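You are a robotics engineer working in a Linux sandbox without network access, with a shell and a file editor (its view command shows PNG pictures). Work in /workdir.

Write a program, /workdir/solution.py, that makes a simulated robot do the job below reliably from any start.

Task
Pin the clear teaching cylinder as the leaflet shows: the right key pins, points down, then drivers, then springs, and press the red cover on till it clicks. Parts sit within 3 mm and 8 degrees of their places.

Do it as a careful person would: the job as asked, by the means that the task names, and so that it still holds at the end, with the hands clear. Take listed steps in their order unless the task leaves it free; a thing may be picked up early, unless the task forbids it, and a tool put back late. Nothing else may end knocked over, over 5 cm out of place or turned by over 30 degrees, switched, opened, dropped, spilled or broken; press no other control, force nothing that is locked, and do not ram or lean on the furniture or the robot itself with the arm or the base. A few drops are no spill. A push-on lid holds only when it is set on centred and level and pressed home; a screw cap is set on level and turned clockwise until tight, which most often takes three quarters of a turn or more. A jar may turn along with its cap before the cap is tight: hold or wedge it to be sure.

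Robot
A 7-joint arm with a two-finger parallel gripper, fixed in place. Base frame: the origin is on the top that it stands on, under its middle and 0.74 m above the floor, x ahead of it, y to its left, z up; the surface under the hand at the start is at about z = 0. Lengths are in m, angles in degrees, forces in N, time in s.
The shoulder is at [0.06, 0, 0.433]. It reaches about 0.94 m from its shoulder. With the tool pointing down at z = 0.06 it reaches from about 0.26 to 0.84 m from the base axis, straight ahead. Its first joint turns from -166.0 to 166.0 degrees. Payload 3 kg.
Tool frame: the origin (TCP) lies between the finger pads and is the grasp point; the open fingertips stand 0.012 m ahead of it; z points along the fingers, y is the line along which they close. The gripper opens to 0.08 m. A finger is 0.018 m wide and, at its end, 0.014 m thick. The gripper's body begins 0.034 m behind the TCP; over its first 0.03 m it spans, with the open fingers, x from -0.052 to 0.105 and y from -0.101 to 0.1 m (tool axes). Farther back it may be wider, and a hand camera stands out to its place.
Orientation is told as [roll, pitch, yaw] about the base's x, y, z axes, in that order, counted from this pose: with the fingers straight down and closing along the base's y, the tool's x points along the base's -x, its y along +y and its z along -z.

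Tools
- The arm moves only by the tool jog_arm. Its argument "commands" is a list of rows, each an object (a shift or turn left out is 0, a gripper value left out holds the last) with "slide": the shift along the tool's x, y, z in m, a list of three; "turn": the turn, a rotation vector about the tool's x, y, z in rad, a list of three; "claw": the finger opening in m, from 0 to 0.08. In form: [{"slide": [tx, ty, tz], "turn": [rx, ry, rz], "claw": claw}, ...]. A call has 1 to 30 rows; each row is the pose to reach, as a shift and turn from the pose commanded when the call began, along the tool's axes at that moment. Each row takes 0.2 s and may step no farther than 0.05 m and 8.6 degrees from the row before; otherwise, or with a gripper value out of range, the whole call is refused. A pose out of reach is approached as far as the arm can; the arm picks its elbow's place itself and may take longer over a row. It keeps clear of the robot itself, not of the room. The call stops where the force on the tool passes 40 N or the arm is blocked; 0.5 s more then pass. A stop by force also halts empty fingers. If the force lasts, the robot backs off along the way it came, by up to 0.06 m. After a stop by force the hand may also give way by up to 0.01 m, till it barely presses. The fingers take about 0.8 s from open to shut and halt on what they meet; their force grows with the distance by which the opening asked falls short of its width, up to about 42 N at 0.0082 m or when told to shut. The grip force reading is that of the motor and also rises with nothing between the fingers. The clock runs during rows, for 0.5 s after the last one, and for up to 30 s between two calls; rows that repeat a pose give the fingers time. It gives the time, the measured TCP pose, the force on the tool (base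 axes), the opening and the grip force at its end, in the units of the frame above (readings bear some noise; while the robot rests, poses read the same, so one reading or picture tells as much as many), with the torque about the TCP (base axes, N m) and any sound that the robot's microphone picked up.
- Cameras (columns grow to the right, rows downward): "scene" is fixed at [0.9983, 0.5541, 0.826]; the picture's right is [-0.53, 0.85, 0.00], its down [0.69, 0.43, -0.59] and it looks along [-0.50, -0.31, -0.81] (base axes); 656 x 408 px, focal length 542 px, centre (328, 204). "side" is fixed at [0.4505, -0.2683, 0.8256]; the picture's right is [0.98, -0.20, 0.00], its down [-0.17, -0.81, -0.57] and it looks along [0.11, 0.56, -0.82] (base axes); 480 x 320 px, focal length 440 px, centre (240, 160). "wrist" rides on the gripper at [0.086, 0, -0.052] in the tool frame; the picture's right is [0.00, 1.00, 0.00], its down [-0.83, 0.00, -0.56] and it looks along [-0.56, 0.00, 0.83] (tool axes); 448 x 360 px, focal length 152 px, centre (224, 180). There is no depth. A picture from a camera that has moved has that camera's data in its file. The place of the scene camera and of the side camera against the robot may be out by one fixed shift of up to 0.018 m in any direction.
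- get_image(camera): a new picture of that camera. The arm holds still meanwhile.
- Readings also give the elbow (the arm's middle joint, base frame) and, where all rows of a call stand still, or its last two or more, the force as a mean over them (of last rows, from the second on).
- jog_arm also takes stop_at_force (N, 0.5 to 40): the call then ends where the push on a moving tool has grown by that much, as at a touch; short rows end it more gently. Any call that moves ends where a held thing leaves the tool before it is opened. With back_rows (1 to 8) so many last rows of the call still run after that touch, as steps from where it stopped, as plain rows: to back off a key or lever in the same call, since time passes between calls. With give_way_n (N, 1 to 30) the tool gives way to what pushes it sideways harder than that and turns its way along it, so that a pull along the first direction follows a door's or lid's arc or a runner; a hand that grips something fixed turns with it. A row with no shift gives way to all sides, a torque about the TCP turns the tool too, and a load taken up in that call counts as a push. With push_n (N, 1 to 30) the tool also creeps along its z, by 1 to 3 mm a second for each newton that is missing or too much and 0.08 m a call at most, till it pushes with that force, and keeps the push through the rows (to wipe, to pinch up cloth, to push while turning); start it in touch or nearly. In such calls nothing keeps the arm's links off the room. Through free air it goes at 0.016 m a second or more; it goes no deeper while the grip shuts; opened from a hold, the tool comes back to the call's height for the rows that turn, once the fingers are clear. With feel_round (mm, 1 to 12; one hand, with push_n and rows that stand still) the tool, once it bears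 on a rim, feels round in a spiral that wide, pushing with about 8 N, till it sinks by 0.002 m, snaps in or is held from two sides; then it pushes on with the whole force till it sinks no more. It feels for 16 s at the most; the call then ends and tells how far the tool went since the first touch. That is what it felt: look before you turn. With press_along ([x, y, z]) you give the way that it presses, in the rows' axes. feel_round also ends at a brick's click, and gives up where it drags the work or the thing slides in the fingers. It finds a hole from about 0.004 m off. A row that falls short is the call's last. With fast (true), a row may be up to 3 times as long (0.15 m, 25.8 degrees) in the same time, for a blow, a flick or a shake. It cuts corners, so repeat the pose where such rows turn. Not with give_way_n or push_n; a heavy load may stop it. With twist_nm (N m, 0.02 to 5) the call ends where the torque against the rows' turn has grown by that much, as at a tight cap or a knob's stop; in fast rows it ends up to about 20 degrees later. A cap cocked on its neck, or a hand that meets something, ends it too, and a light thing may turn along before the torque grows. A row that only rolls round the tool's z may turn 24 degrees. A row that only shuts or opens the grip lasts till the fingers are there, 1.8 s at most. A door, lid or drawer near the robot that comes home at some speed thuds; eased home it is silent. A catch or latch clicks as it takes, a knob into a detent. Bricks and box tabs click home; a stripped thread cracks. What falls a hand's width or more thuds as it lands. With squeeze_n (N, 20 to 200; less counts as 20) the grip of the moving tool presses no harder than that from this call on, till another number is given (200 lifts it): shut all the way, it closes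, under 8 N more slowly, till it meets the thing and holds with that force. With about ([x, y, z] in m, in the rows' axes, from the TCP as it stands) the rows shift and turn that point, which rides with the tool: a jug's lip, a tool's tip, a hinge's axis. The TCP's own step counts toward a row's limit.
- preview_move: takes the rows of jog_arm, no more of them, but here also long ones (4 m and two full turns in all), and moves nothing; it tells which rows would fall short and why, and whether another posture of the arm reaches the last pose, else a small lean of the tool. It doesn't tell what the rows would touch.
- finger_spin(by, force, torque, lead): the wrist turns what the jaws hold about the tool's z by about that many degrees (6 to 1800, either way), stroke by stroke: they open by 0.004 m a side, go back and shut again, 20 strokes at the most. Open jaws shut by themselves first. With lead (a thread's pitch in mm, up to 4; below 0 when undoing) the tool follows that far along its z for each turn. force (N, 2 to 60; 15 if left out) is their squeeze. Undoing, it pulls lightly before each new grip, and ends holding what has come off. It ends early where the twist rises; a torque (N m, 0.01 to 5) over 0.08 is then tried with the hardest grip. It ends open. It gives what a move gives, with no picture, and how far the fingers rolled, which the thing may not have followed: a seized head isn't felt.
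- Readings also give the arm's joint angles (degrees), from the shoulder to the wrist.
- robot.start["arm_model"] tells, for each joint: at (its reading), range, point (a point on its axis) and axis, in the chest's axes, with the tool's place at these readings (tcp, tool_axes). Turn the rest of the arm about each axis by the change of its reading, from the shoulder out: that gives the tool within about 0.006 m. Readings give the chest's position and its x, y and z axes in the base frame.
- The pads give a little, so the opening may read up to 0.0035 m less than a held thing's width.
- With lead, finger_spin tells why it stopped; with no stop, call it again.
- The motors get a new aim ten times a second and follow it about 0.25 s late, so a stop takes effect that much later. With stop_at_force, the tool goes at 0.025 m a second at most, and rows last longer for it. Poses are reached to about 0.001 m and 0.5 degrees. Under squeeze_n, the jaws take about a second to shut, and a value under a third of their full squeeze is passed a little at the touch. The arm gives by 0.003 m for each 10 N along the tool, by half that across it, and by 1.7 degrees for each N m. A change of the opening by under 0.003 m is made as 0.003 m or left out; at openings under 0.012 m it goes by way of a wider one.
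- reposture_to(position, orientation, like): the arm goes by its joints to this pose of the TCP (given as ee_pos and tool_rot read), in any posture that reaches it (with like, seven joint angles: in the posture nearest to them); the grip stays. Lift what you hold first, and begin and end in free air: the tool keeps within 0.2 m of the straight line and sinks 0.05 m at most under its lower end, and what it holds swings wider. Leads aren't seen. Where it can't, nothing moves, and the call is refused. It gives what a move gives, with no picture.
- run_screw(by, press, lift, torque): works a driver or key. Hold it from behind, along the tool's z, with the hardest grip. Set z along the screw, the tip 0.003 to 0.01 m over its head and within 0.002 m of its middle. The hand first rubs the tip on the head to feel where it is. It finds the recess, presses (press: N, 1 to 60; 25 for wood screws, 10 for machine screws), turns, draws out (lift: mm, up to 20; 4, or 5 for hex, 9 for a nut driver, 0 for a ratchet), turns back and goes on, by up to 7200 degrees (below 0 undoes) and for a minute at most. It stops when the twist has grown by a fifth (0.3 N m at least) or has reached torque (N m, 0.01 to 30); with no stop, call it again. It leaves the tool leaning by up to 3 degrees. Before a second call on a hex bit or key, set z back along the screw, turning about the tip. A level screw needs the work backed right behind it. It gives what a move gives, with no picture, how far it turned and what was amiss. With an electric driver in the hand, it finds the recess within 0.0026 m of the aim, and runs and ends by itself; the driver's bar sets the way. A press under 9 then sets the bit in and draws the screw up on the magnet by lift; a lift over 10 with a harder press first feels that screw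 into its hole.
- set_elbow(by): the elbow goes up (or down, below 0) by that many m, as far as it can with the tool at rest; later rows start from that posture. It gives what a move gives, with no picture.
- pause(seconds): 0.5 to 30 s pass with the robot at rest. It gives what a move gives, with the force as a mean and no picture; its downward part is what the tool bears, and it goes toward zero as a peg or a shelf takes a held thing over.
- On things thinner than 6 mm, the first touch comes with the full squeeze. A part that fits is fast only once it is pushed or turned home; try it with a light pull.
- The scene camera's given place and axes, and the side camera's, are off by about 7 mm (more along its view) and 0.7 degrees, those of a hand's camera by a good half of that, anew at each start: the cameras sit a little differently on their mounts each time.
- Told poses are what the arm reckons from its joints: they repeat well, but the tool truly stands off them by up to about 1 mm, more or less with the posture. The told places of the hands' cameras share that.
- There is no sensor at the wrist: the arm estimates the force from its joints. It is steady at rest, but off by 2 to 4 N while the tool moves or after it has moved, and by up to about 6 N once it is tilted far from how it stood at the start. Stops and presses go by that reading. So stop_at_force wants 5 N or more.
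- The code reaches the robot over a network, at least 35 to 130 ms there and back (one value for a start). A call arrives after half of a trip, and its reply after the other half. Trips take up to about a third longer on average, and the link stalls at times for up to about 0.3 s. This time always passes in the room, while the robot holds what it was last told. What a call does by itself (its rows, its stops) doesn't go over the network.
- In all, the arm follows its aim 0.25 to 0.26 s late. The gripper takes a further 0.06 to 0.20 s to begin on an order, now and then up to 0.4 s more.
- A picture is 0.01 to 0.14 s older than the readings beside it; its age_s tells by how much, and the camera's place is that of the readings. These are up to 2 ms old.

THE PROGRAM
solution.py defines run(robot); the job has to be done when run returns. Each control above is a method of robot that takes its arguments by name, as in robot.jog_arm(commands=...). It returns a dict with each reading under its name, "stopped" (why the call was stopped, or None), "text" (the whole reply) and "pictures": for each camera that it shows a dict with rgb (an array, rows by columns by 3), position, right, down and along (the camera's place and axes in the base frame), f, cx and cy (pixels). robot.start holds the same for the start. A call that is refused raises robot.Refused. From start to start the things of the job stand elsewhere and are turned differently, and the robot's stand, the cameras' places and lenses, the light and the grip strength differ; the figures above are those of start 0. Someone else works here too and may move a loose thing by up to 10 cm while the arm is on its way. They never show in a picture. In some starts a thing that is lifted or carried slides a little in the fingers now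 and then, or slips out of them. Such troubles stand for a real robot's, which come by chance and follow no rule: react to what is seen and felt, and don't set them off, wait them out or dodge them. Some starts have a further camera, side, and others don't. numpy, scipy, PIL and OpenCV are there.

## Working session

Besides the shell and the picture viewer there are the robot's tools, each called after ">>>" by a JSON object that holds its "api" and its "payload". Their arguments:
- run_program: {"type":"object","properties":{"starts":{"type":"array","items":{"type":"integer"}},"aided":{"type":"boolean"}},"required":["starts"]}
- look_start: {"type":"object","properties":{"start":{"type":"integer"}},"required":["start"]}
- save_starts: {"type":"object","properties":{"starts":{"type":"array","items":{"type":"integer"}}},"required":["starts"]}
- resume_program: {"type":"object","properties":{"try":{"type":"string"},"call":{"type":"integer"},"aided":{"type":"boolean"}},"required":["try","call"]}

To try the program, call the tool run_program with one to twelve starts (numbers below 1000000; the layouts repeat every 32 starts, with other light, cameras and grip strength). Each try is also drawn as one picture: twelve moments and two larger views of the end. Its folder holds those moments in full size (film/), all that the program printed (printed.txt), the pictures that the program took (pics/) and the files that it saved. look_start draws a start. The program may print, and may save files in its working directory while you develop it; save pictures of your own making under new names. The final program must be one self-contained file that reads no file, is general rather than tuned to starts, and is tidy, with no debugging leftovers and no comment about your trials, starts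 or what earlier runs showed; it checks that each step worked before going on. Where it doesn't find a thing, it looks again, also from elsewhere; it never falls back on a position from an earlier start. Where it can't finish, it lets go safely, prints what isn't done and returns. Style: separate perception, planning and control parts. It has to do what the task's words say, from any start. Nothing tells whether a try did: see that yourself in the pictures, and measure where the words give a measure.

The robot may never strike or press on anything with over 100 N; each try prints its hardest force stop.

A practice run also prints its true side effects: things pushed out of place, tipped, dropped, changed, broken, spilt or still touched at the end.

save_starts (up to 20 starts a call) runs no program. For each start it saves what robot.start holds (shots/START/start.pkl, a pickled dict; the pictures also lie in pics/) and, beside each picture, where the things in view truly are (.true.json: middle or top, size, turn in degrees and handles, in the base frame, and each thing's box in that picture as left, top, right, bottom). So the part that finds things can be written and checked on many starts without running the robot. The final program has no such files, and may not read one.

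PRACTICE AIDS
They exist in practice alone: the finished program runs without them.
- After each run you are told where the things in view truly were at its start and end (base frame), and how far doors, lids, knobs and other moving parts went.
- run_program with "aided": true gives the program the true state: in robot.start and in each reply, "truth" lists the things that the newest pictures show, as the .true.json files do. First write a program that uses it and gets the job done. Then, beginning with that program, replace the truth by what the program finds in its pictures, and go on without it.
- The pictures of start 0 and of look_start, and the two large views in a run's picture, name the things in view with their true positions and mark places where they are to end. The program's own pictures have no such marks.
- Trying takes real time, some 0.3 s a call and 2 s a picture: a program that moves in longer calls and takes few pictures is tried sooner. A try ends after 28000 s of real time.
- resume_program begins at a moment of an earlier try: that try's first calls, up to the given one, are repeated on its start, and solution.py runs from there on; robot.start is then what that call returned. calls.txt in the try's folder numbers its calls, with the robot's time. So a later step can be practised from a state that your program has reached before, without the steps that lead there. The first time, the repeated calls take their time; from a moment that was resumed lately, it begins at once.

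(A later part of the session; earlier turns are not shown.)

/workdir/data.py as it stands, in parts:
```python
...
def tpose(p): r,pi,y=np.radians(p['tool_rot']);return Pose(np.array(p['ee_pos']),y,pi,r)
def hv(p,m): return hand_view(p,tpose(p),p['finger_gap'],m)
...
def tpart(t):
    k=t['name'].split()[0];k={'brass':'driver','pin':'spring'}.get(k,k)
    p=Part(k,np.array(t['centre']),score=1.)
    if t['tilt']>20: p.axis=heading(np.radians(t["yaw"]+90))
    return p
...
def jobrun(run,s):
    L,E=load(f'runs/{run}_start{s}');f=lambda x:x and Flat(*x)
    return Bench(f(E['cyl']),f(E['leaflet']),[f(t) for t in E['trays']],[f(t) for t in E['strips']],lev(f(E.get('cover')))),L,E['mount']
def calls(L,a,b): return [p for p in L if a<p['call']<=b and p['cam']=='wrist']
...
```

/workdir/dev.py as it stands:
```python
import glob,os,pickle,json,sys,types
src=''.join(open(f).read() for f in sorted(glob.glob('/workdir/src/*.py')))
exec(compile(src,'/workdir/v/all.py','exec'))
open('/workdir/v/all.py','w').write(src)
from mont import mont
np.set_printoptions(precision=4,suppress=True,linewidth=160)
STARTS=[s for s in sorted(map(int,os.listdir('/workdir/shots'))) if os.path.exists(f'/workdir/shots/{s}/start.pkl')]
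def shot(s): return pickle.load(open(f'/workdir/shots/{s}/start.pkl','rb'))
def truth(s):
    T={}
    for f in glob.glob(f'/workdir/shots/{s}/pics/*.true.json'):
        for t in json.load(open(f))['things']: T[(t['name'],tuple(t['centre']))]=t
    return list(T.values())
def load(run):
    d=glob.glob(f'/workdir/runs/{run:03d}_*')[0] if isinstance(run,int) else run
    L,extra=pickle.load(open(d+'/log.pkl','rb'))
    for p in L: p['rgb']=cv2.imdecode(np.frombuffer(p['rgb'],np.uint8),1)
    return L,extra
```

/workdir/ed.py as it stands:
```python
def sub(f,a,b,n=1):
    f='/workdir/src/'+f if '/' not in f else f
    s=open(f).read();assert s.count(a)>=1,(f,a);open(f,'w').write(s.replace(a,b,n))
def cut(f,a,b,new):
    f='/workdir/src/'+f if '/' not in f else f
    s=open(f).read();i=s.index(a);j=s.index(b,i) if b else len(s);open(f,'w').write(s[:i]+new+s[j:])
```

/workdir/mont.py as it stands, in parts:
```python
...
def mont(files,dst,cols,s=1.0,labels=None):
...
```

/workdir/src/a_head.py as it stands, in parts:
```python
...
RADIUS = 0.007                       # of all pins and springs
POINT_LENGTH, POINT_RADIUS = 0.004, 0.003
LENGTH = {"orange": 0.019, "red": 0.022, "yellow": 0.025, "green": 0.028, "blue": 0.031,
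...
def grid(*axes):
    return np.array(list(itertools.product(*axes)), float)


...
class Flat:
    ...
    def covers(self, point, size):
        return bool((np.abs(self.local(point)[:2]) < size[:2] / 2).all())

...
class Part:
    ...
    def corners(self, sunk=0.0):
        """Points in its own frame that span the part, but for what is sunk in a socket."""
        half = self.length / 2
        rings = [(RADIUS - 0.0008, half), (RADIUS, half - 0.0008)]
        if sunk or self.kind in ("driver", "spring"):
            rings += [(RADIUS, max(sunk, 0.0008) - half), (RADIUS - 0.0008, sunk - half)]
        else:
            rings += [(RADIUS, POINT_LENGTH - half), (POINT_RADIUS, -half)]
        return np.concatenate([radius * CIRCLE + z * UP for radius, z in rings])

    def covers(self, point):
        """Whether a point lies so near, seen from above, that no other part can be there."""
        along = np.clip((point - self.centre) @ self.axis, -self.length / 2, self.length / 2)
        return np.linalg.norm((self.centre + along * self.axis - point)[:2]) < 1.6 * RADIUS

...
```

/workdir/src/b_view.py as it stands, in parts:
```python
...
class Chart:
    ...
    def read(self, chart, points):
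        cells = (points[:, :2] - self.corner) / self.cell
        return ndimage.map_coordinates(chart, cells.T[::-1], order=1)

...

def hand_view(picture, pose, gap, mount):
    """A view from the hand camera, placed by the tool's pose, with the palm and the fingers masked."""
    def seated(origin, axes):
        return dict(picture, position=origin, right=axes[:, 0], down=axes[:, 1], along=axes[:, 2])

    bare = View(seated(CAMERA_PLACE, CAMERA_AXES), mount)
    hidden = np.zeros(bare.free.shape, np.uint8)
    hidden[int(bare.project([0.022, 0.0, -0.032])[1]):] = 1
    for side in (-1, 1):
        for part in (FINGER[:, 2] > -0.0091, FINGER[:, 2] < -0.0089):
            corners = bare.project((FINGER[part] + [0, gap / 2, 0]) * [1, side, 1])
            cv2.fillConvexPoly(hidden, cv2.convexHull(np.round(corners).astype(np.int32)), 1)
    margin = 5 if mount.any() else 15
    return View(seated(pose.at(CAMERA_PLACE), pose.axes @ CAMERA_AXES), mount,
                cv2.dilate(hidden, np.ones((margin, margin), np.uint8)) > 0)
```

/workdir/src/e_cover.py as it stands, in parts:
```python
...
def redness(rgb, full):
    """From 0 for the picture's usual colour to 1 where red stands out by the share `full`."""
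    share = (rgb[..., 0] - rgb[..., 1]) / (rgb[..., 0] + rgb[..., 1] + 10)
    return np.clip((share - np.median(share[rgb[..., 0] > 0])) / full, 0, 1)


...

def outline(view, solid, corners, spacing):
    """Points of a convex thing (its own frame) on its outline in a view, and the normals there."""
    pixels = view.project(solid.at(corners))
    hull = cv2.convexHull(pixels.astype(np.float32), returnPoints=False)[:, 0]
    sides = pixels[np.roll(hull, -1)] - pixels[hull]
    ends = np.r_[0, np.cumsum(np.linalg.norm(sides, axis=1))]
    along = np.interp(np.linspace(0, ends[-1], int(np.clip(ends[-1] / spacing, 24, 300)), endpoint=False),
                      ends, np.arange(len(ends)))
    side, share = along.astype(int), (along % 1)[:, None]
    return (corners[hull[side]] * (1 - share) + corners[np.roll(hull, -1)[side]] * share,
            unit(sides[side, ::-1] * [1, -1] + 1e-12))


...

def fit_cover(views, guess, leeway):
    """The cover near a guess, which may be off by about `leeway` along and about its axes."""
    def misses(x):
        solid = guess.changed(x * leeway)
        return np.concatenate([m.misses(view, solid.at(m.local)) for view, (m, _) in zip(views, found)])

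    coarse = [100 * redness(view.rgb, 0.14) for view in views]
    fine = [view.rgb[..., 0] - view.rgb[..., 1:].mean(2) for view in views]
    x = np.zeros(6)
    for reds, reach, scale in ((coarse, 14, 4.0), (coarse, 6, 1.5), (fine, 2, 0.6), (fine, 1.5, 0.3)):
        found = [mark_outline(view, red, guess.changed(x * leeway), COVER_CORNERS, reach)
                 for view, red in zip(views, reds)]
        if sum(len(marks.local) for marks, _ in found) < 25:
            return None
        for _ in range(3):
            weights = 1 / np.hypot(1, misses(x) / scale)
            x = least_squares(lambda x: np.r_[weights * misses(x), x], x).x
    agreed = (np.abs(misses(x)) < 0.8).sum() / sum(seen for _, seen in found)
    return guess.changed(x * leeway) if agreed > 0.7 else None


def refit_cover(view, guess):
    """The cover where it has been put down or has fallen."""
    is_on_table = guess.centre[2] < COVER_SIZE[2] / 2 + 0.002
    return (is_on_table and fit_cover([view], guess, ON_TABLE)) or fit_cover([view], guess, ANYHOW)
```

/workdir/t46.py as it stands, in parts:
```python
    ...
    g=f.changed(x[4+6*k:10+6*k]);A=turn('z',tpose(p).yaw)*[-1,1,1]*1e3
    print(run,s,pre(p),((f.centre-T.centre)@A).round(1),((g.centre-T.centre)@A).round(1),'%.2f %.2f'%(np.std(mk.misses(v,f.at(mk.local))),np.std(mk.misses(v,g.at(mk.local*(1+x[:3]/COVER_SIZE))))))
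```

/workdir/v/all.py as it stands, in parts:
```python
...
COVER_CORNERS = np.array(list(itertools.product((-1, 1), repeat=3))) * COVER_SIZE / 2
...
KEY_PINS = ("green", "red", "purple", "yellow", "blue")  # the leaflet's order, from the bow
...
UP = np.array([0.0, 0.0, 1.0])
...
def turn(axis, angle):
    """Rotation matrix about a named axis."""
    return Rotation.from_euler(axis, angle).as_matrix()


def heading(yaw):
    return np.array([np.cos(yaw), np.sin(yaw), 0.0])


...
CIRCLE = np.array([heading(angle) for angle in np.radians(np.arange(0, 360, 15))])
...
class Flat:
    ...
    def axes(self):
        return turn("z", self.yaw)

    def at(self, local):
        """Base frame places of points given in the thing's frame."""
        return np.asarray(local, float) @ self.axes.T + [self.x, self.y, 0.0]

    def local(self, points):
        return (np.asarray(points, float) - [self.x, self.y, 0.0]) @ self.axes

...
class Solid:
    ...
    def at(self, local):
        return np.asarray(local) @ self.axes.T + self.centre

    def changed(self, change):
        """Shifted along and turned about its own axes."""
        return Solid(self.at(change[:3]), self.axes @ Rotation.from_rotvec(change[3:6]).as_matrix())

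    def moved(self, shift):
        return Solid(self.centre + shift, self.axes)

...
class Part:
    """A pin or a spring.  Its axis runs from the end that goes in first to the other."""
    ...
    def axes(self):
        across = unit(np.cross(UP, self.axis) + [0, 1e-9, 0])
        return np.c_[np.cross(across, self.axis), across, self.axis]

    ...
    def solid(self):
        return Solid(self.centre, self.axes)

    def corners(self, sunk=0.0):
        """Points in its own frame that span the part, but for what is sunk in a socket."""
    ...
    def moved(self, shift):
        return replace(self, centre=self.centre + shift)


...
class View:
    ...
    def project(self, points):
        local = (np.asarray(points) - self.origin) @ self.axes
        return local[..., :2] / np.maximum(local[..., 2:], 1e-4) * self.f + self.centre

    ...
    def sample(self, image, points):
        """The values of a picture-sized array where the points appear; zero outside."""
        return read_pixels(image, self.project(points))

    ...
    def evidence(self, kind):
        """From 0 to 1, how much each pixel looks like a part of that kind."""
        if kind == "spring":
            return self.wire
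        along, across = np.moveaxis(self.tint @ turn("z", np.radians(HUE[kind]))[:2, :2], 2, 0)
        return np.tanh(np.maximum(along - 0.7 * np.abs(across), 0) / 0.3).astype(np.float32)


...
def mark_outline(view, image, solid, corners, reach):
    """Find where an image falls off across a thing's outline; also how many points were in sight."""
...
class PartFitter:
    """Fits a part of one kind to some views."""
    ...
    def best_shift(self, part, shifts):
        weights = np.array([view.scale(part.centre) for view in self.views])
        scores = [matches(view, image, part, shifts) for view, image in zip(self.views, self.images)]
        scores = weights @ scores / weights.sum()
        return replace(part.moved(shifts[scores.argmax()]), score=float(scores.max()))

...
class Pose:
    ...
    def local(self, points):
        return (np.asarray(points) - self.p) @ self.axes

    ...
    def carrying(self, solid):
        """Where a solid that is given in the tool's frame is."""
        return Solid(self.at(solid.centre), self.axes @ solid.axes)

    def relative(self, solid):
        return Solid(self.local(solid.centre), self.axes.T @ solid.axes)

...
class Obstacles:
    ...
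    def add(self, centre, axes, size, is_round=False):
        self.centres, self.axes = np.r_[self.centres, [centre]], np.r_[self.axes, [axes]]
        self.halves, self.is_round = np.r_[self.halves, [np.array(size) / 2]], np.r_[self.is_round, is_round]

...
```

View /workdir/v/a.png

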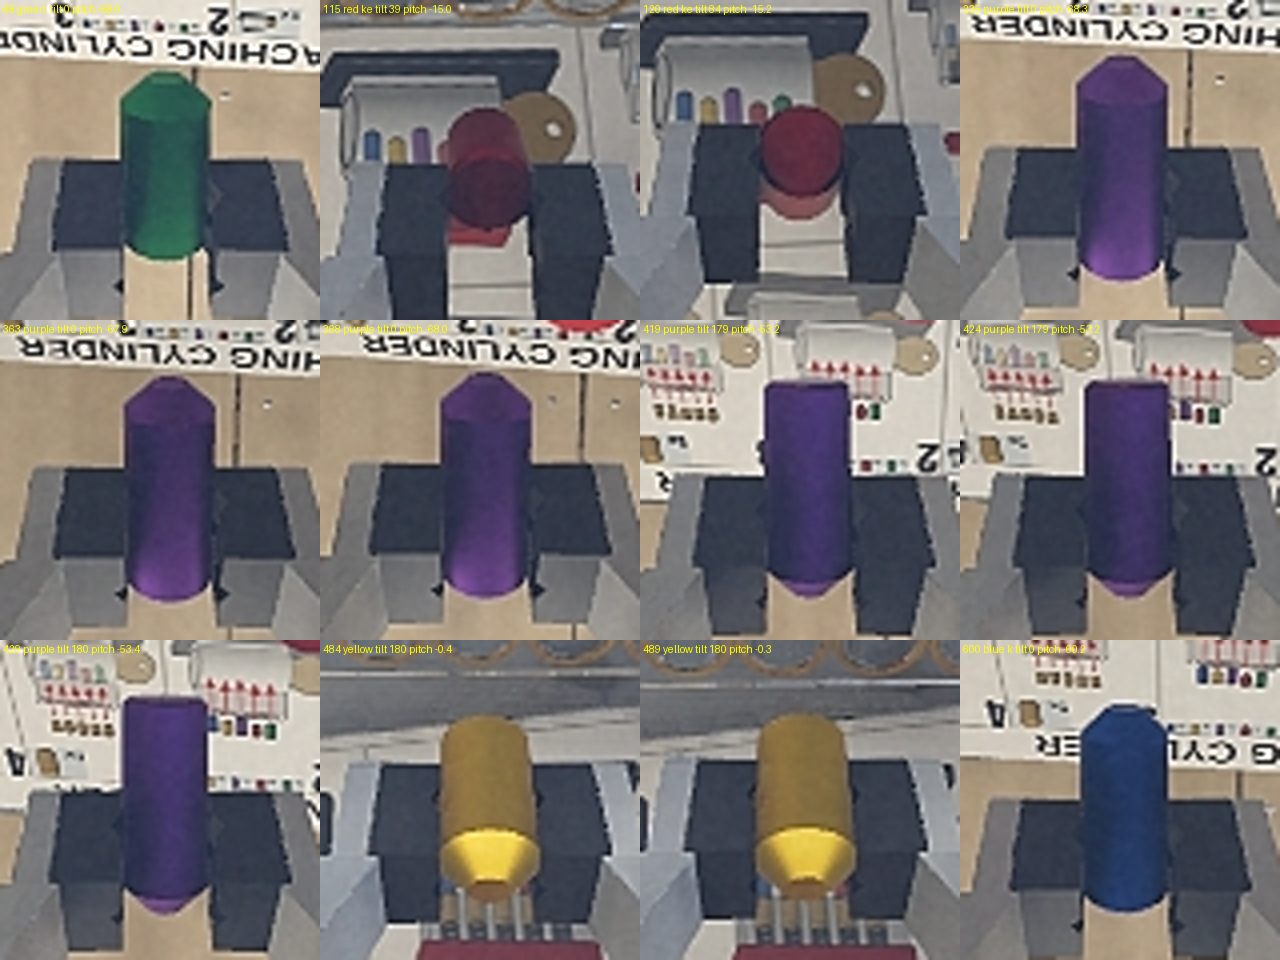

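```bash
cd /workdir && cat > t50.py <<'EOF'
import re,glob,numpy as np
for d in sorted(glob.glob('runs/017*')):
    held=None;out=[]
    for l in open(d+'/out.txt'):
        m=re.search(r'pick .*-> (\w+?)(_-?\d+)?\((\S+) (\S+) (\S+) ',l)
        if m: held=np.array(m.groups()[2:],float);k=m[1]
        m=re.search(r'inhand \[(.*?)\] tilt (\d+)',l)
        if m:
            e=np.array(m[1].split(),float)-held
            if np.abs(e).max()>1.3 or 3<int(m[2])<177: out.append(f"{k} {e.round(1)} t{m[2]}")
    print(d[5:],*out,sep='; ')
EOF
python3 t50.py; grep -E "survey|driver_[-0-9]+\([0-9]{3}" runs/017_start3/out.txt | sed -E 's/(orange|pink|spring)\([^)]*\)//g' | cut -c1-330 | head; grep -E "\-> None|False" runs/017_start2/out.txt | grep -E "approach|is_in" | cut -c1-200
```

```text
017_start2; yellow [ 1.4 -1.1 -0.6] t0; spring [ 1.1 -1.4 -0.1] t0; spring [ 2.3  0.8 -0.4] t0
017_start20; red [ 1.7  0.3 -0.2] t1
017_start3; red [1.9 0.1 0.2] t0; yellow [ 2.3 -0.2  0.3] t0; spring [-0.6  0.6  1.8] t0
017_start5; red [ 1.4 -0.  -0.8] t0; yellow [ 1.9 -0.7  0.1] t1
017_start7; red [ 1.6  0.  -0.7] t0; yellow [ 1.9 -0.2  0.4] t0
017_start9; red [ 2.2  0.1 -0.5] t0; yellow [ 2.2 -0.2 -0.3] t1
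 survey #28-28 [12] -> None F(445.5 353.9 45.1) S(703.5 436.6 8.0|0.0 0.0 143.6) 1 2 red(495.6 259.9 15.0 0.57) blue(435.0 77.2 15.5 0.64)  green(555.9 324.8 18.0 0.47) yellow(525.8 293.0 16.5 0.48) driver(240.1 322.0 11.0 0.55) purple(554.7 174.8 17.0 0.58) driver(354.0 142.5 15.0 0.58) driver(323.7 171.4 15.0 0.57) driver(384.
 survey #136-136 [7] -> None F(445.9 354.0 45.1) S(707.6 441.7 8.0|0.0 0.0 143.8) 1 2  driver(240.2 322.4 11.0 0.67) driver(323.7 170.4 15.0 0.64) driver(293.6 199.6 15.0 0.64)      spring_135(521.0 206.5 7.0 0.35)
 survey #207-207 [8] -> None F(445.6 354.1 45.0) S(706.3 441.3 8.0|0.0 0.0 146.5) 1 2  driver(384.8 113.5 15.0 0.45) driver_87(370.8 99.6 17.0 0.55)      
 approach #207-214 opt[driver_-93(370.8 99.6 17.0 0.55) P(370.2 88.8 26.8|-93 45 0) g28] driver_87(370.8 99.6 17.0 0.55) -> opt[driver_-95(371.3 100.6 17.0 0.58) P(370.4 89.8 26.8|-94 45 0) g28] err [-0.3  0.2  1.1] brass 
 pick #214-217 opt[driver_-95(371.3 100.6 17.0 0.58) P(370.4 89.8 26.8|-94 45 0) g28] -> driver_-180(0.2 -0.1 14.7 0.58)
 approach #201-208 opt[spring(273.4 614.3 12.0 0.52) P(273.4 614.3 22.0|75 0 0) g28] spring(273.4 614.3 12.0 0.52) -> None
 is_in #247-251 spring 1 -> False 0.51
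 approach #305-313 opt[spring(345.0 451.6 12.0 0.24) P(345.0 451.6 22.0|105 0 0) g28] spring(345.0 451.6 12.0 0.24) -> None
 approach #313-321 opt[spring_10(330.4 455.4 17.0 0.23) P(341.0 457.4 26.8|10 45 0) g28] spring_10(330.4 455.4 17.0 0.23) -> None
```

```bash
cd /workdir && cat > t51.py <<'EOF'
from data import *
import re
# dataset of in-hand pictures with the true place in the tool's frame
def collect():
    D=[]
    for d in sorted(glob.glob('runs/01[6-9]*')+glob.glob('runs/0[2-9]*')):
        if not os.path.exists(d+'/log.pkl'): continue
        L,E=load(d)
        for p in L:
            if p['finger_gap']<.016 and 'insert' in p['tag'] and p['truth']:
                P=tpose(p);T=[t for t in p['truth'] if np.linalg.norm(np.array(t['centre'])-P.p)<.03 and 'cyl' not in t['name'] and t['centre'][2]>.14]
                if T:
                    t=T[0];q=tpart(t);p=dict(p,truth=None);D.append(dict(run=d[5:],call=p['call'],pic=p,mount=E['mount'],kind=q.kind,centre=P.local(t['centre']),tilt=t['tilt'],yaw=t['yaw']))
    pickle.dump(D,open('v/inhand.pkl','wb'));return D
if __name__=='__main__':
    D=collect();print(len(D));ims=[];lab=[];seen=set()
    for e in D:
        if e['kind'] in('spring','driver','red') and (e['run'],e['kind']) not in seen and e['run']!='016_start1':
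            seen.add((e['run'],e['kind']));p=e['pic'];v=hv(p,e['mount']);im=np.clip(v.rgb,0,255).astype(np.uint8);x,y=v.project(tpose(p).at(e['centre'])).astype(int)
            ims.append(cv2.resize(im[y-32:y+32,x-28:x+28],None,fx=3,fy=3,interpolation=cv2.INTER_CUBIC));lab.append(f"{e['run']} {e['call']}")
    o=np.argsort(np.arange(len(ims))%3,kind='stable')
    mont([ims[i] for i in o],'v/a.png',7,1,[lab[i] for i in o])
EOF
python3 t51.py
```

```text
115
```

View /workdir/v/a.png

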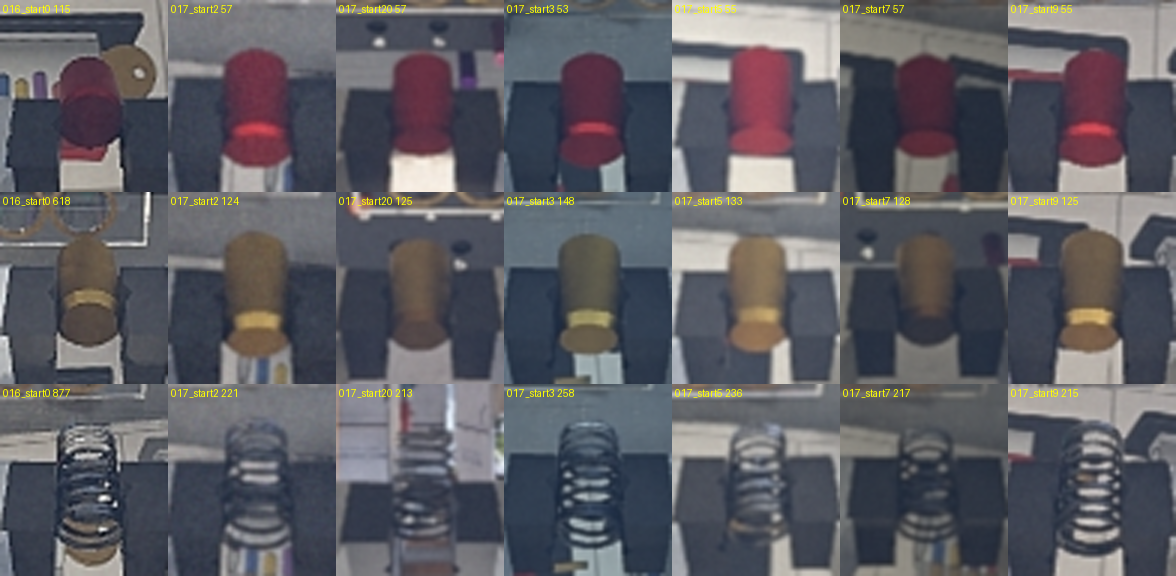

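```bash
cd /workdir && cat > t52.py <<'EOF'
from data import *
D=pickle.load(open('v/inhand.pkl','rb'))
def shape(L,pl,pr,R,ch):
    h=L/2;return np.concatenate([r*CIRCLE+z*UP for r,z in((R-ch,h),(R,h-ch),(R,pl-h),(pr,-h))])
for e in D:
    p=e['pic']
    if e['kind'] in KEY_PINS and p['tool_rot'][1]<-40 or e['call']==484:
        v=hv(p,e['mount']);v.free[:]=1;P=tpose(p);part=Part(e['kind'],P.at(e['centre']),UP if e['tilt']<90 else -UP)
        im=100*v.evidence(e['kind']);x=np.array([0,0,0,5,3,7,.8])
        for reach in(3,2,1.5):
            C0=shape(part.length,*x[3:]*1e-3);S=part.solid.moved(x[:3]*1e-3)
            m,n=mark_outline(v,im,S,C0,reach)
            def res(x):
                px=v.project(part.solid.moved(x[:3]*1e-3).at(shape(part.length,*x[3:]*1e-3)))
                hull=cv2.convexHull(px.astype(np.float32))
                return np.r_[[cv2.pointPolygonTest(hull,tuple(map(float,q)),True) for q in m.pixels],x[:3]*.5,(x[6]-.8)*.3]
            x=least_squares(res,x,loss='cauchy',f_scale=.4,diff_step=1e-2,x_scale=1).x
        print(e['call'],e['kind'],e['tilt'],x.round(2),np.abs(res(x)).mean().round(2))
EOF
sed -i 's/x=np.array(\[0,0,0,5,3,7,.8\])/x=np.array([.1,.1,.1,5,3,7,.8])/' t52.py; python3 t52.py
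```

```text
68 green 0 [-0.43 -0.22  0.18  3.45  2.9   6.53  1.52] 0.33
235 purple 0 [0.01 0.22 0.3  3.74 2.81 6.58 1.58] 0.25
240 purple 0 [-0.16  0.01 -0.04  3.48  3.05  6.53  1.48] 0.22
245 purple 0 [-0.18 -0.27 -0.    3.56  2.98  6.58  1.51] 0.25
250 purple 1 [0.43 0.23 0.55 3.59 2.93 6.61 1.61] 0.28
363 purple 0 [-0.52 -0.39  0.14  3.74  2.48  6.6   1.25] 0.27
368 purple 0 [-0.12  0.   -0.21  3.62  2.59  6.56  0.77] 0.28
373 purple 0 [-0.08 -0.15  0.36  3.79  2.57  6.6   0.94] 0.24
378 purple 1 [-0.09  0.16 -0.05  4.03  2.47  6.65  1.17] 0.3
419 purple 179 [-0.28 -0.15  0.98  5.   -0.47  6.82  0.79] 0.28
424 purple 179 [-0.39 -0.56  0.83  5.13  0.23  6.72  0.78] 0.26
429 purple 180 [ 0.04  0.1   0.68  4.96 -0.55  6.91  0.7 ] 0.23
484 yellow 180 [-0.28 -0.09  0.31  4.38  3.16  7.18  0.39] 0.25
600 blue 0 [ 0.15 -0.17  0.56  2.1   3.84  6.84  2.55] 0.41
```

```bash
cd /workdir && python3 - <<'EOF'
from ed import *
# move the outline fit into the shared part and make it general
s=open('src/e_cover.py').read()
i=s.index('def outline(');j=s.index('def fit_cover(');k=s.index('def refit_cover(')
shared=s[i:j]+'''def fit_outline(views, stages, guess, corners, leeway):
    """A convex thing near a guess, and by how many pixels each point of its outline is missed.

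    The guess may be off by about `leeway` along and about its axes.  Each stage gives the
    views' images, how far from the outline to search in them, and the size of a fair miss.
    """
    def misses(x):
        solid = guess.changed(x * leeway)
        return np.concatenate([m.misses(view, solid.at(m.local)) for view, (m, _) in zip(views, found)])

    x = np.zeros(6)
    for images, reach, scale in stages:
        found = [mark_outline(view, image, guess.changed(x * leeway), corners, reach)
                 for view, image in zip(views, images)]
        if sum(len(marks.local) for marks, _ in found) < 20:
            return guess, np.array([np.inf])
        for _ in range(3):
            weights = 1 / np.hypot(1, misses(x) / scale)
            x = least_squares(lambda x: np.r_[weights * misses(x), x], x).x
    unmarked = sum(seen - len(marks.local) for marks, seen in found)
    return guess.changed(x * leeway), np.r_[np.abs(misses(x)), [np.inf] * unmarked]


'''
s=s[:i]+'''def fit_cover(views, guess, leeway):
    """The cover near a guess; None if it isn't there."""
    coarse = [100 * redness(view.rgb, 0.14) for view in views]
    fine = [view.rgb[..., 0] - view.rgb[..., 1:].mean(2) for view in views]
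    stages = (coarse, 14, 4.0), (coarse, 6, 1.5), (fine, 2, 0.6), (fine, 1.5, 0.3)
    cover, misses = fit_outline(views, stages, guess, COVER_CORNERS, leeway)
    return cover if (misses < 0.8).mean() > 0.7 else None


'''+s[k:]
open('src/e_cover.py','w').write(s)
sub('b_view.py','def hand_view(',shared+'def hand_view(')
EOF
cat > t53.py <<'EOF'
from data import *
import time
D=pickle.load(open('v/inhand.pkl','rb'))
rng=np.random.default_rng(0)
def trace(v,part,P,lee,stages):
    S,m=fit_outline([v],stages,P.carrying(part.solid),part.corners(),lee)
    S=P.relative(S);return replace(part,centre=S.centre,axis=S.axes[:,2]),np.minimum(m,1.5).mean()
lee=np.array([.002,.0003,.0007,.01,.03,.001])
from collections import defaultdict
E=defaultdict(list)
for e in D:
    if e['kind']=='spring': continue
    p=e['pic'];v=hv(p,e['mount']);v.tint;v.free[:]=1;P=tpose(p);im=[100*v.evidence(e['kind'])]
    st=(im,5,1.5),(im,2,.6),(im,1.5,.3)
    off=P.axes.T@heading(P.yaw)*rng.uniform(-.002,.002)
    part=Part(e['kind'],e['centre']*[1,0,1]+off,P.axes.T@UP)
    a,ma=trace(v,part,P,lee,st);b,mb=trace(v,replace(part,axis=-part.axis),P,lee,st)
    err=(P.axes@(a.centre-e['centre']))@turn('z',P.yaw)*1e3
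    if e['tilt']<3: E[e['kind']].append(np.r_[err,np.degrees(np.arccos(a.axis@part.axis)),ma,mb-ma])
    if e['tilt']>3 or (e['kind']!='driver' and mb-ma<.08) or ma>.55: print(e['run'],e['call'],e['kind'],e['tilt'],round(p['tool_rot'][1]),err.round(1),'%.2f %.2f'%(ma,mb))
for k,x in E.items(): x=np.array(x);print(k,len(x),x.mean(0).round(2),x.std(0).round(2),x[:,5].min().round(2))
EOF
time python3 t53.py
```

```text
016_start0 68 green 0 -68 [1.9 0.5 0.6] 0.66 0.98
016_start0 115 red 39 -15 [1.5 0.9 0.7] 0.70 0.95
016_start0 120 red 84 -15 [-0.2 -0.3  0.5] 0.96 1.12
016_start0 419 purple 179 -53 [ 1.1  0.4 -0.7] 0.74 0.56
016_start0 424 purple 179 -53 [ 3.8  0.8 -0.6] 0.60 0.43
016_start0 429 purple 180 -53 [ 0.1 -0.  -0.3] 0.77 0.50
016_start0 484 yellow 180 0 [-2.4  0.2 -0.6] 0.54 0.33
016_start0 489 yellow 180 0 [-2.1 -0.1 -1.2] 0.50 0.30
016_start0 600 blue 0 -60 [1.8 0.1 0.2] 0.57 0.57
016_start0 618 driver 0 15 [-0.4 -0.  -0.3] 0.75 0.75
016_start0 673 driver 0 7 [-0.1  0.2 -0. ] 0.76 0.76
016_start0 690 driver 0 7 [ 0.3  0.3 -0.2] 0.77 0.77
016_start0 774 driver 0 7 [-0.3 -0.3 -0.1] 0.71 0.71
016_start0 826 driver 179 -53 [ 0.2  0.3 -0.4] 0.56 0.56
017_start2 42 green 0 0 [ 0.6 -0.1 -0.8] 0.70 0.76
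017_start2 74 purple 0 0 [ 0.4  0.5 -0.9] 0.70 0.87
017_start2 89 yellow 0 0 [-0.7  0.8 -0.2] 0.48 0.48
017_start2 107 blue 0 0 [ 0.4 -0.1 -0.4] 0.44 0.49
017_start2 124 driver 0 0 [ 1.6  0.5 -1.2] 0.66 0.66
017_start2 141 driver 0 0 [ 0.8 -0.5 -0.6] 0.74 0.74
017_start2 159 driver 0 0 [ 0.7  0.1 -0.5] 0.68 0.68
017_start2 176 driver 0 7 [ 0.   0.2 -0.3] 0.62 0.62
017_start2 195 driver 0 0 [ 0.  -0.7 -0.6] 0.83 0.83
017_start20 41 green 0 0 [-1.3  0.3 -0.3] 0.89 1.08
017_start20 75 purple 0 0 [ 0.1  0.1 -0.9] 0.56 0.64
017_start20 125 driver 1 0 [ 1.1 -0.5 -0.8] 0.78 0.78
017_start20 142 driver 0 0 [ 1.2 -0.  -0.5] 0.73 0.73
017_start20 159 driver 0 0 [ 0.  -0.3 -0.4] 0.82 0.82
017_start20 177 driver 0 0 [ 0.3 -0.2 -0.5] 0.82 0.82
017_start20 194 driver 0 0 [ 0.2 -0.2 -0.3] 0.93 0.93
017_start3 38 green 0 -7 [ 0.6 -0.4 -0.4] 0.87 0.77
017_start3 53 red 0 0 [-0.1 -0.1  0.2] 0.56 0.64
017_start3 71 purple 1 0 [ 0.4 -0.4 -0.1] 0.55 0.63
017_start3 86 yellow 0 -7 [ 1.3 -0.3  0.4] 0.67 0.71
017_start3 148 driver 0 0 [ 0.5 -0.6 -0.3] 0.70 0.70
017_start3 166 driver 0 0 [-0.3 -0.8  0.4] 0.87 0.87
017_start3 184 driver 0 7 [ 0.4 -1.  -0.6] 0.72 0.72
017_start3 240 driver 0 0 [ 0.7 -0.7 -0.1] 0.71 0.71
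017_start5 39 green 0 -7 [ 1.2 -0.4 -0.5] 0.80 0.63
017_start5 55 red 0 -7 [-1.4  0.1  0. ] 0.57 0.65
017_start5 73 purple 0 0 [-0.7  0.2 -0.7] 0.63 0.76
017_start5 133 driver 0 0 [ 0.9  0.  -0.5] 0.75 0.75
017_start5 150 driver 0 0 [-0.6  0.6  0. ] 0.93 0.93
017_start5 168 driver 0 0 [-1.1  1.1  0.2] 1.01 1.01
017_start5 185 driver 0 0 [ 0.2  0.1 -0.3] 0.95 0.95
017_start5 218 driver 0 0 [-0.9  1.2 -0.3] 1.02 1.02
017_start7 40 green 1 0 [-1.5 -0.2  0.4] 1.09 1.50
017_start7 57 red 0 -7 [ 0.1 -0.1 -0.4] 0.66 0.77
017_start7 75 purple 0 0 [ 0.3 -1.   0.1] 0.82 1.00
017_start7 93 yellow 0 0 [ 1.  -0.5  0.2] 0.63 0.76
017_start7 128 driver 0 0 [ 1.2  0.5 -0.5] 1.23 1.23
017_start7 145 driver 0 7 [-0.6 -0.3 -0.3] 0.71 0.71
017_start7 163 driver 1 0 [-1.8 -1.   0.1] 0.91 0.91
017_start7 181 driver 1 0 [ 0.6  0.  -0.1] 0.97 0.97
017_start7 199 driver 0 0 [ 0.7 -0.  -0.5] 0.90 0.90
017_start9 40 green 1 0 [ 0.1 -0.3 -0.2] 0.68 0.99
017_start9 55 red 0 0 [ 0.8  0.  -0.3] 0.69 0.71
017_start9 73 purple 0 0 [-0.2 -0.6 -0.4] 0.70 0.90
017_start9 125 driver 0 0 [ 1.1 -1.3 -1.2] 0.83 0.83
017_start9 142 driver 0 0 [ 0.5 -0.6 -0.8] 0.78 0.78
017_start9 160 driver 0 7 [ 0.4 -0.7 -0.3] 0.89 0.89
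017_start9 179 driver 1 0 [ 1.1 -0.2 -0.9] 0.70 0.70
017_start9 197 driver 0 0 [0.  0.1 0.2] 1.03 1.03
green 7 [ 0.22 -0.09 -0.18  0.28  0.81  0.15] [1.15 0.33 0.47 0.17 0.14 0.2 ] -0.16
purple 14 [ 0.91 -0.03  0.16  0.55  0.54  0.27] [0.84 0.45 0.61 0.31 0.13 0.12] 0.08
blue 7 [ 0.03 -0.06 -0.15  0.22  0.42  0.22] [0.93 0.36 0.33 0.14 0.09 0.16] -0.0
driver 34 [ 0.3  -0.16 -0.35  0.28  0.82  0.  ] [0.76 0.55 0.36 0.17 0.14 0.  ] -0.0
red 6 [ 0.    0.05 -0.2   0.09  0.57  0.13] [0.68 0.15 0.22 0.05 0.09 0.09] 0.02
yellow 6 [ 0.09  0.02 -0.01  0.24  0.55  0.17] [0.83 0.41 0.36 0.12 0.07 0.16] -0.0
real	0m4.807s
user	0m4.878s
sys	0m0.091s
```

```bash
cd /workdir && cat > t54.py <<'EOF'
from data import *
D=pickle.load(open('v/inhand.pkl','rb'))
ims=[];ev=[];lab=[]
for run,call in (('016_start0',68),('016_start0',600),('017_start3',38),('017_start5',39),('017_start7',40),('017_start2',89),('017_start2',107),('017_start5',168)):
    e=[e for e in D if e['run']==run and e['call']==call][0]
    p=e['pic'];v=hv(p,e['mount']);P=tpose(p);part=Part(e['kind'],P.at(e['centre']));x,y=v.project(part.centre).astype(int)
    hull=cv2.convexHull(((v.project(part.solid.at(part.corners()))-[x-20,y-32]+.5)*4).round().astype(np.int32))
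    for L,im in((ims,v.rgb),(ev,np.repeat(255*v.evidence(e['kind'])[...,None],3,2))):
        im=cv2.resize(np.clip(im,0,255).astype(np.uint8)[y-32:y+32,x-20:x+20],None,fx=4,fy=4,interpolation=cv2.INTER_NEAREST)
        if L is ev: cv2.polylines(im,[hull],True,(255,0,0))
        L.append(im)
    lab.append(f'{run} {call}')
mont(ims+ev,'v/a.png',8,1,lab+['']*8)
EOF
python3 t54.py
```

```text
(no output)
```

View /workdir/v/a.png

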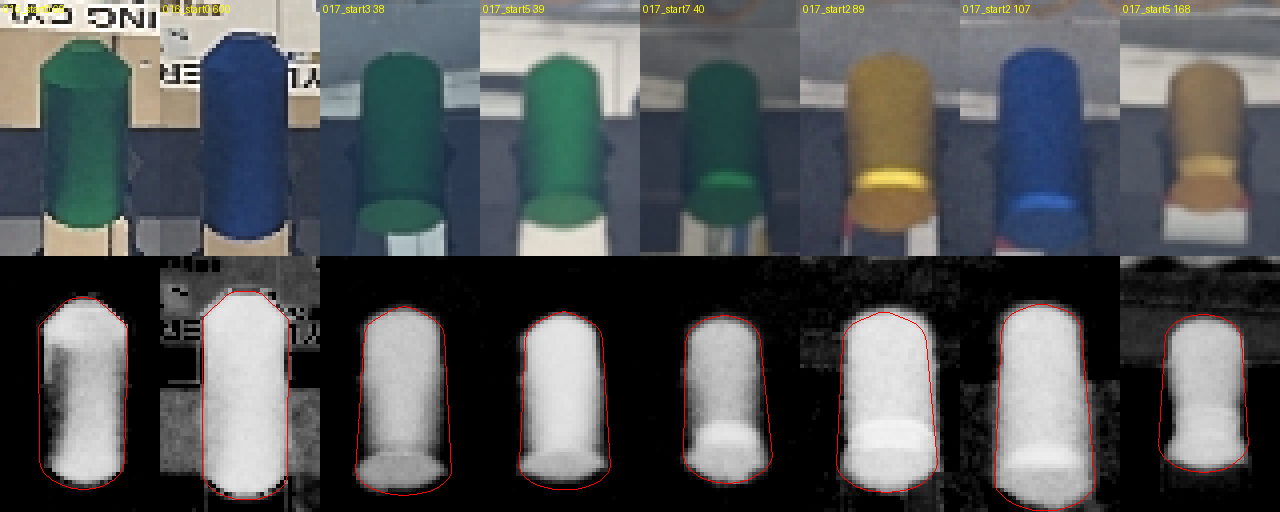

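```bash
cd /workdir && python3 - <<'EOF'
from ed import *
cut('a_head.py','        half = self.length / 2\n        rings','    def covers(self, point):\n        """Whether a point lies so near','''        half, bevel = self.length / 2, 0.0008 if self.kind == "spring" else BEVEL
        rings = [(RADIUS - bevel, half), (RADIUS, half - bevel)]
        if sunk or self.kind in ("driver", "spring"):
            rings += [(RADIUS, max(sunk, bevel) - half), (RADIUS - bevel, sunk - half)]
        else:
            rings += [(RADIUS, POINT_LENGTH - half), (POINT_RADIUS, -half)]
        return np.concatenate([radius * CIRCLE + z * UP for radius, z in rings])

''')
sub('a_head.py','POINT_LENGTH, POINT_RADIUS = 0.004, 0.003','POINT_LENGTH, POINT_RADIUS, BEVEL = 0.0042, 0.0028, 0.0013')
EOF
cat > t55.py <<'EOF'
from data import *
import time
D=pickle.load(open('v/inhand.pkl','rb'))
rng=np.random.default_rng(0)
from collections import defaultdict
E=defaultdict(list)
for e in D:
    p=e['pic'];v=hv(p,e['mount']);v.tint;v.wire;v.free[:]=1;P=tpose(p);F=PartFitter([v],e['kind'])
    off=heading(P.yaw)*rng.uniform(-.002,.002)
    part=Part(e['kind'],P.at(e['centre']*[1,0,1])+off)
    a=F.best_shift(part,np.arange(-.004,.0041,.00025)[:,None]*heading(P.yaw))
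    st=np.arange(-.008,.0081,.001);sh=grid(st,[0],st)@P.axes.T
    fits=[F.best_shift(replace(part,axis=P.axes@turn('y',t)@P.axes.T@UP),sh) for t in np.radians(np.arange(-90,90,10))]
    k=int(np.argmax([f.score for f in fits]));ang=k*10-90
    far=max(f.score for j,f in enumerate(fits) if abs(j-9)>=2);near=max(f.score for f in fits[8:11])
    err=(a.centre-P.at(e['centre']))@heading(P.yaw)*1e3
    if e['tilt']<3: E[e['kind']].append([err,a.score,a.score/fits[k].score,ang,near/far])
    if 3<e['tilt']<177 or a.score/fits[k].score<.85 and e['kind']!='spring': print(e['run'],e['call'],e['kind'],e['tilt'],round(p['tool_rot'][1]),'%.1f %.2f %.2f %d %.2f'%(err,a.score,fits[k].score,ang,near/far))
for k,x in E.items(): x=np.array(x);print(k,len(x),x.mean(0).round(2),x.std(0).round(2),x.min(0).round(2))
EOF
time python3 t55.py
```

```text
016_start0 115 red 39 -15 3.1 0.52 0.54 40 0.98
016_start0 120 red 84 -15 1.2 0.42 0.67 -90 0.83
017_start2 141 driver 0 0 -0.2 0.40 0.62 -80 0.79
017_start2 195 driver 0 0 -0.4 0.41 0.63 -70 0.77
017_start20 125 driver 1 0 0.1 0.42 0.52 -70 0.84
017_start20 142 driver 0 0 0.7 0.43 0.55 -70 0.83
017_start20 159 driver 0 0 -0.3 0.42 0.52 -70 0.86
017_start20 177 driver 0 0 -0.7 0.43 0.53 -70 0.86
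017_start20 194 driver 0 0 0.1 0.38 0.48 -70 0.84
017_start7 128 driver 0 0 -0.8 0.24 0.48 -70 0.69
017_start7 181 driver 1 0 -0.3 0.28 0.53 -70 0.68
017_start9 179 driver 1 0 -0.3 0.39 0.59 -80 0.82
green 7 [ 0.01  0.6   0.94 38.57  0.99] [ 0.63  0.04  0.02 21.67  0.01] [ -0.72   0.53   0.91 -10.     0.98]
purple 14 [-0.04  0.54  0.97  4.29  1.01] [ 0.59  0.04  0.02 22.27  0.01] [ -1.24   0.46   0.9  -10.     1.  ]
blue 7 [-0.35  0.61  1.    2.86  1.02] [0.47 0.05 0.01 7.   0.01] [ -1.     0.54   0.98 -10.     1.01]
driver 34 [ 0.03  0.5   0.86 24.41  0.92] [ 0.63  0.1   0.12 62.51  0.09] [ -0.84   0.24   0.5  -80.     0.68]
spring 33 [-0.1   0.57  0.93 26.36  0.98] [ 1.04  0.07  0.06 23.59  0.02] [ -2.47   0.43   0.75 -20.     0.91]
red 6 [-0.03  0.73  0.96 46.67  0.98] [0.53 0.05 0.01 4.71 0.01] [-1.04  0.68  0.95 40.    0.98]
yellow 6 [ 0.37  0.65  0.96 48.33  0.98] [1.39 0.04 0.02 6.87 0.01] [-1.65  0.58  0.94 40.    0.97]
real	0m6.421s
user	0m6.177s
sys	0m0.240s
```

```bash
cd /workdir && cat > t56.py <<'EOF'
from data import *
D=pickle.load(open('v/inhand.pkl','rb'))
def end_miss(views,solid,part,lee):
    ims=[100*v.evidence(part.kind) for v in views]
    S,m=fit_outline(views,((ims,3,1.),(ims,1.5,.4)),solid,part.corners(),lee)
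    out=[]
    for v,im in zip(views,ims):
        loc,_=outline(v,S,part.corners(),2.0);mk,n=mark_outline(v,im,S,part.corners(),2.0)
        e=np.abs(mk.local[:,2])>part.length/2-.005
        out+=list(np.minimum(np.abs(mk.misses(v,S.at(mk.local)))[e],1.5))+[1.5]*((np.abs(loc[:,2])>part.length/2-.005).sum()-e.sum())
    return round(np.minimum(m,1.5).mean(),2),round(np.mean(out),2)
def cv(views,part,shifts):
    # region score: soft silhouettes against the evidence
    tot=np.zeros(len(shifts))
    for v in views:
        ev=v.evidence(part.kind);c=v.project(part.centre);h=int(v.scale(part.centre)*.026)+3;x,y=c.astype(int)-h
        e=cv2.resize(ev[y:y+2*h,x:x+2*h],None,fx=4,fy=4,interpolation=cv2.INTER_LINEAR)
        inside=np.median(v.sample(ev,part.centre+np.linspace(-.4,.4,9)[:,None]*part.length*part.axis))
        e=np.clip(e/inside,0,1)*2-1
        for i,s in enumerate(shifts):
            M=np.zeros(e.shape,np.uint8);cv2.fillConvexPoly(M,cv2.convexHull((((v.project(part.solid.at(part.corners())+s)-[x,y]+.5)*4-.5)*16).round().astype(np.int32)),1,shift=4)
            tot[i]+=e[M>0].sum()/16/v.scale(part.centre)**2*1e6
    return round(tot.max(),1)
lee=np.array([.002,.0003,.002,.01,.03,.001])
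for e in D:
    p=e['pic']
    if e['kind'] in KEY_PINS and p['tool_rot'][1]<-40:
        v=hv(p,e['mount']);v.tint;v.free[:]=1;P=tpose(p)
        part=Part(e['kind'],e['centre']*[1,0,1],P.axes.T@UP*(1 if e['tilt']<90 else -1))
        print(e['call'],e['kind'],[end_miss([v],P.carrying(q.solid),q,lee) for q in (part,replace(part,axis=-part.axis))],[cv([v],Part(q.kind,P.at(q.centre),P.axes@q.axis),np.arange(-.002,.0021,.0002)[:,None]*UP) for q in (part,replace(part,axis=-part.axis))])
B,L,m=jobrun('016',0)
lee=np.array([.0007,.002,.002,.05,.01,.001])
for a,b,k,c,az in ((56,63,'green',(545.4,251.4,17),136),(179,183,'purple',(498.3,303.6,7),88),(222,230,'purple',(403.3,141.1,7),132),(277,284,'purple',(403.3,142,7),132),(302,309,'purple',(343.4,207.8,7),132),(404,415,'purple',(402,139,7),132),(524,531,'blue',(529,275,17),153),(555,562,'blue',(489,140,7),152),(586,596,'blue',(460,113,7),151)):
    V=[hv(p,m) for p in calls(L,a,b) if 'approach' in p['tag']];part=Part(k,np.array(c)*1e-3,heading(np.radians(az)))
    for W in [[v] for v in V]+[V]:
        print(a,k,len(W),round(W[0].scale(part.centre)/1e3,2),[end_miss(W,q.solid,q,lee) for q in (part,replace(part,axis=-part.axis))],[cv(W,q,grid(np.arange(-.002,.0021,.0004),np.arange(-.002,.0021,.0004),[0])) for q in (part,replace(part,axis=-part.axis))])
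EOF
python3 t56.py | sed 's/np.float[0-9]*//g'
```

```text
68 green [((0.57), (0.44)), ((0.81), (0.63))] [(209.1), (208.9)]
235 purple [((0.44), (0.34)), ((0.65), (0.62))] [(311.5), (307.3)]
240 purple [((0.45), (0.25)), ((0.6), (0.56))] [(300.6), (299.0)]
245 purple [((0.45), (0.3)), ((0.6), (0.58))] [(300.1), (298.9)]
250 purple [((0.36), (0.26)), ((0.71), (0.95))] [(325.5), (317.2)]
363 purple [((0.41), (0.2)), ((0.66), (0.63))] [(302.7), (299.1)]
368 purple [((0.4), (0.25)), ((0.6), (0.72))] [(313.2), (307.8)]
373 purple [((0.37), (0.25)), ((0.74), (1.04))] [(314.7), (303.3)]
378 purple [((0.4), (0.29)), ((0.71), (0.8))] [(321.4), (317.6)]
419 purple [((0.35), (0.34)), ((0.63), (0.92))] [(284.2), (272.6)]
424 purple [((0.34), (0.37)), ((0.68), (1.12))] [(267.0), (254.7)]
429 purple [((0.35), (0.43)), ((0.71), (1.18))] [(273.1), (259.9)]
600 blue [((0.55), (0.52)), ((0.53), (0.48))] [(364.8), (362.8)]
56 green 1 0.96 [((0.23), (0.24)), ((0.48), (0.75))] [(399.3), (388.3)]
56 green 1 1.16 [((0.26), (0.37)), ((0.49), (0.77))] [(310.3), (306.0)]
56 green 2 0.96 [((0.28), (0.36)), ((0.49), (0.76))] [(705.5), (684.3)]
179 purple 1 0.79 [((0.12), (0.17)), ((0.32), (0.63))] [(441.3), (433.5)]
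179 purple 1 0.79 [((0.12), (0.17)), ((0.32), (0.63))] [(441.3), (433.5)]
222 purple 1 0.9 [((0.12), (0.17)), ((0.35), (0.68))] [(469.2), (458.9)]
222 purple 1 1.16 [((0.17), (0.21)), ((0.35), (0.55))] [(333.4), (329.5)]
222 purple 2 0.9 [((0.16), (0.21)), ((0.4), (0.73))] [(802.6), (783.1)]
277 purple 1 0.9 [((0.12), (0.1)), ((0.4), (0.73))] [(475.8), (464.9)]
277 purple 1 1.13 [((1.5), (1.5)), ((1.5), (1.5))] [(241.4), (251.2)]
277 purple 2 0.9 [((0.84), (0.85)), ((0.98), (1.16))] [(699.5), (698.5)]
302 purple 1 0.91 [((0.12), (0.15)), ((0.37), (0.67))] [(470.1), (460.2)]
302 purple 1 1.22 [((0.19), (0.14)), ((0.49), (0.78))] [(374.2), (365.6)]
302 purple 2 0.91 [((0.17), (0.16)), ((0.44), (0.74))] [(841.4), (822.8)]
404 purple 1 0.9 [((0.11), (0.13)), ((0.37), (0.76))] [(479.2), (467.3)]
404 purple 1 1.13 [((0.14), (0.14)), ((0.45), (0.81))] [(340.4), (330.7)]
404 purple 2 0.9 [((0.3), (0.34)), ((0.5), (0.8))] [(813.1), (793.5)]
524 blue 1 0.83 [((0.36), (0.33)), ((0.52), (0.67))] [(448.5), (440.9)]
524 blue 1 1.26 [((0.49), (0.6)), ((0.69), (0.87))] [(306.4), (288.4)]
524 blue 2 0.83 [((0.41), (0.47)), ((0.67), (0.9))] [(753.8), (726.9)]
555 blue 1 0.91 [((0.33), (0.29)), ((0.56), (0.74))] [(457.5), (447.3)]
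555 blue 1 1.22 [((0.54), (0.4)), ((0.76), (0.83))] [(391.6), (381.9)]
555 blue 2 0.91 [((0.46), (0.36)), ((0.67), (0.76))] [(847.0), (825.3)]
586 blue 1 0.9 [((0.34), (0.28)), ((0.55), (0.71))] [(453.5), (442.9)]
586 blue 1 1.14 [((0.29), (0.28)), ((0.51), (0.7))] [(372.8), (365.5)]
586 blue 2 0.9 [((0.32), (0.31)), ((0.56), (0.75))] [(823.0), (802.4)]
```

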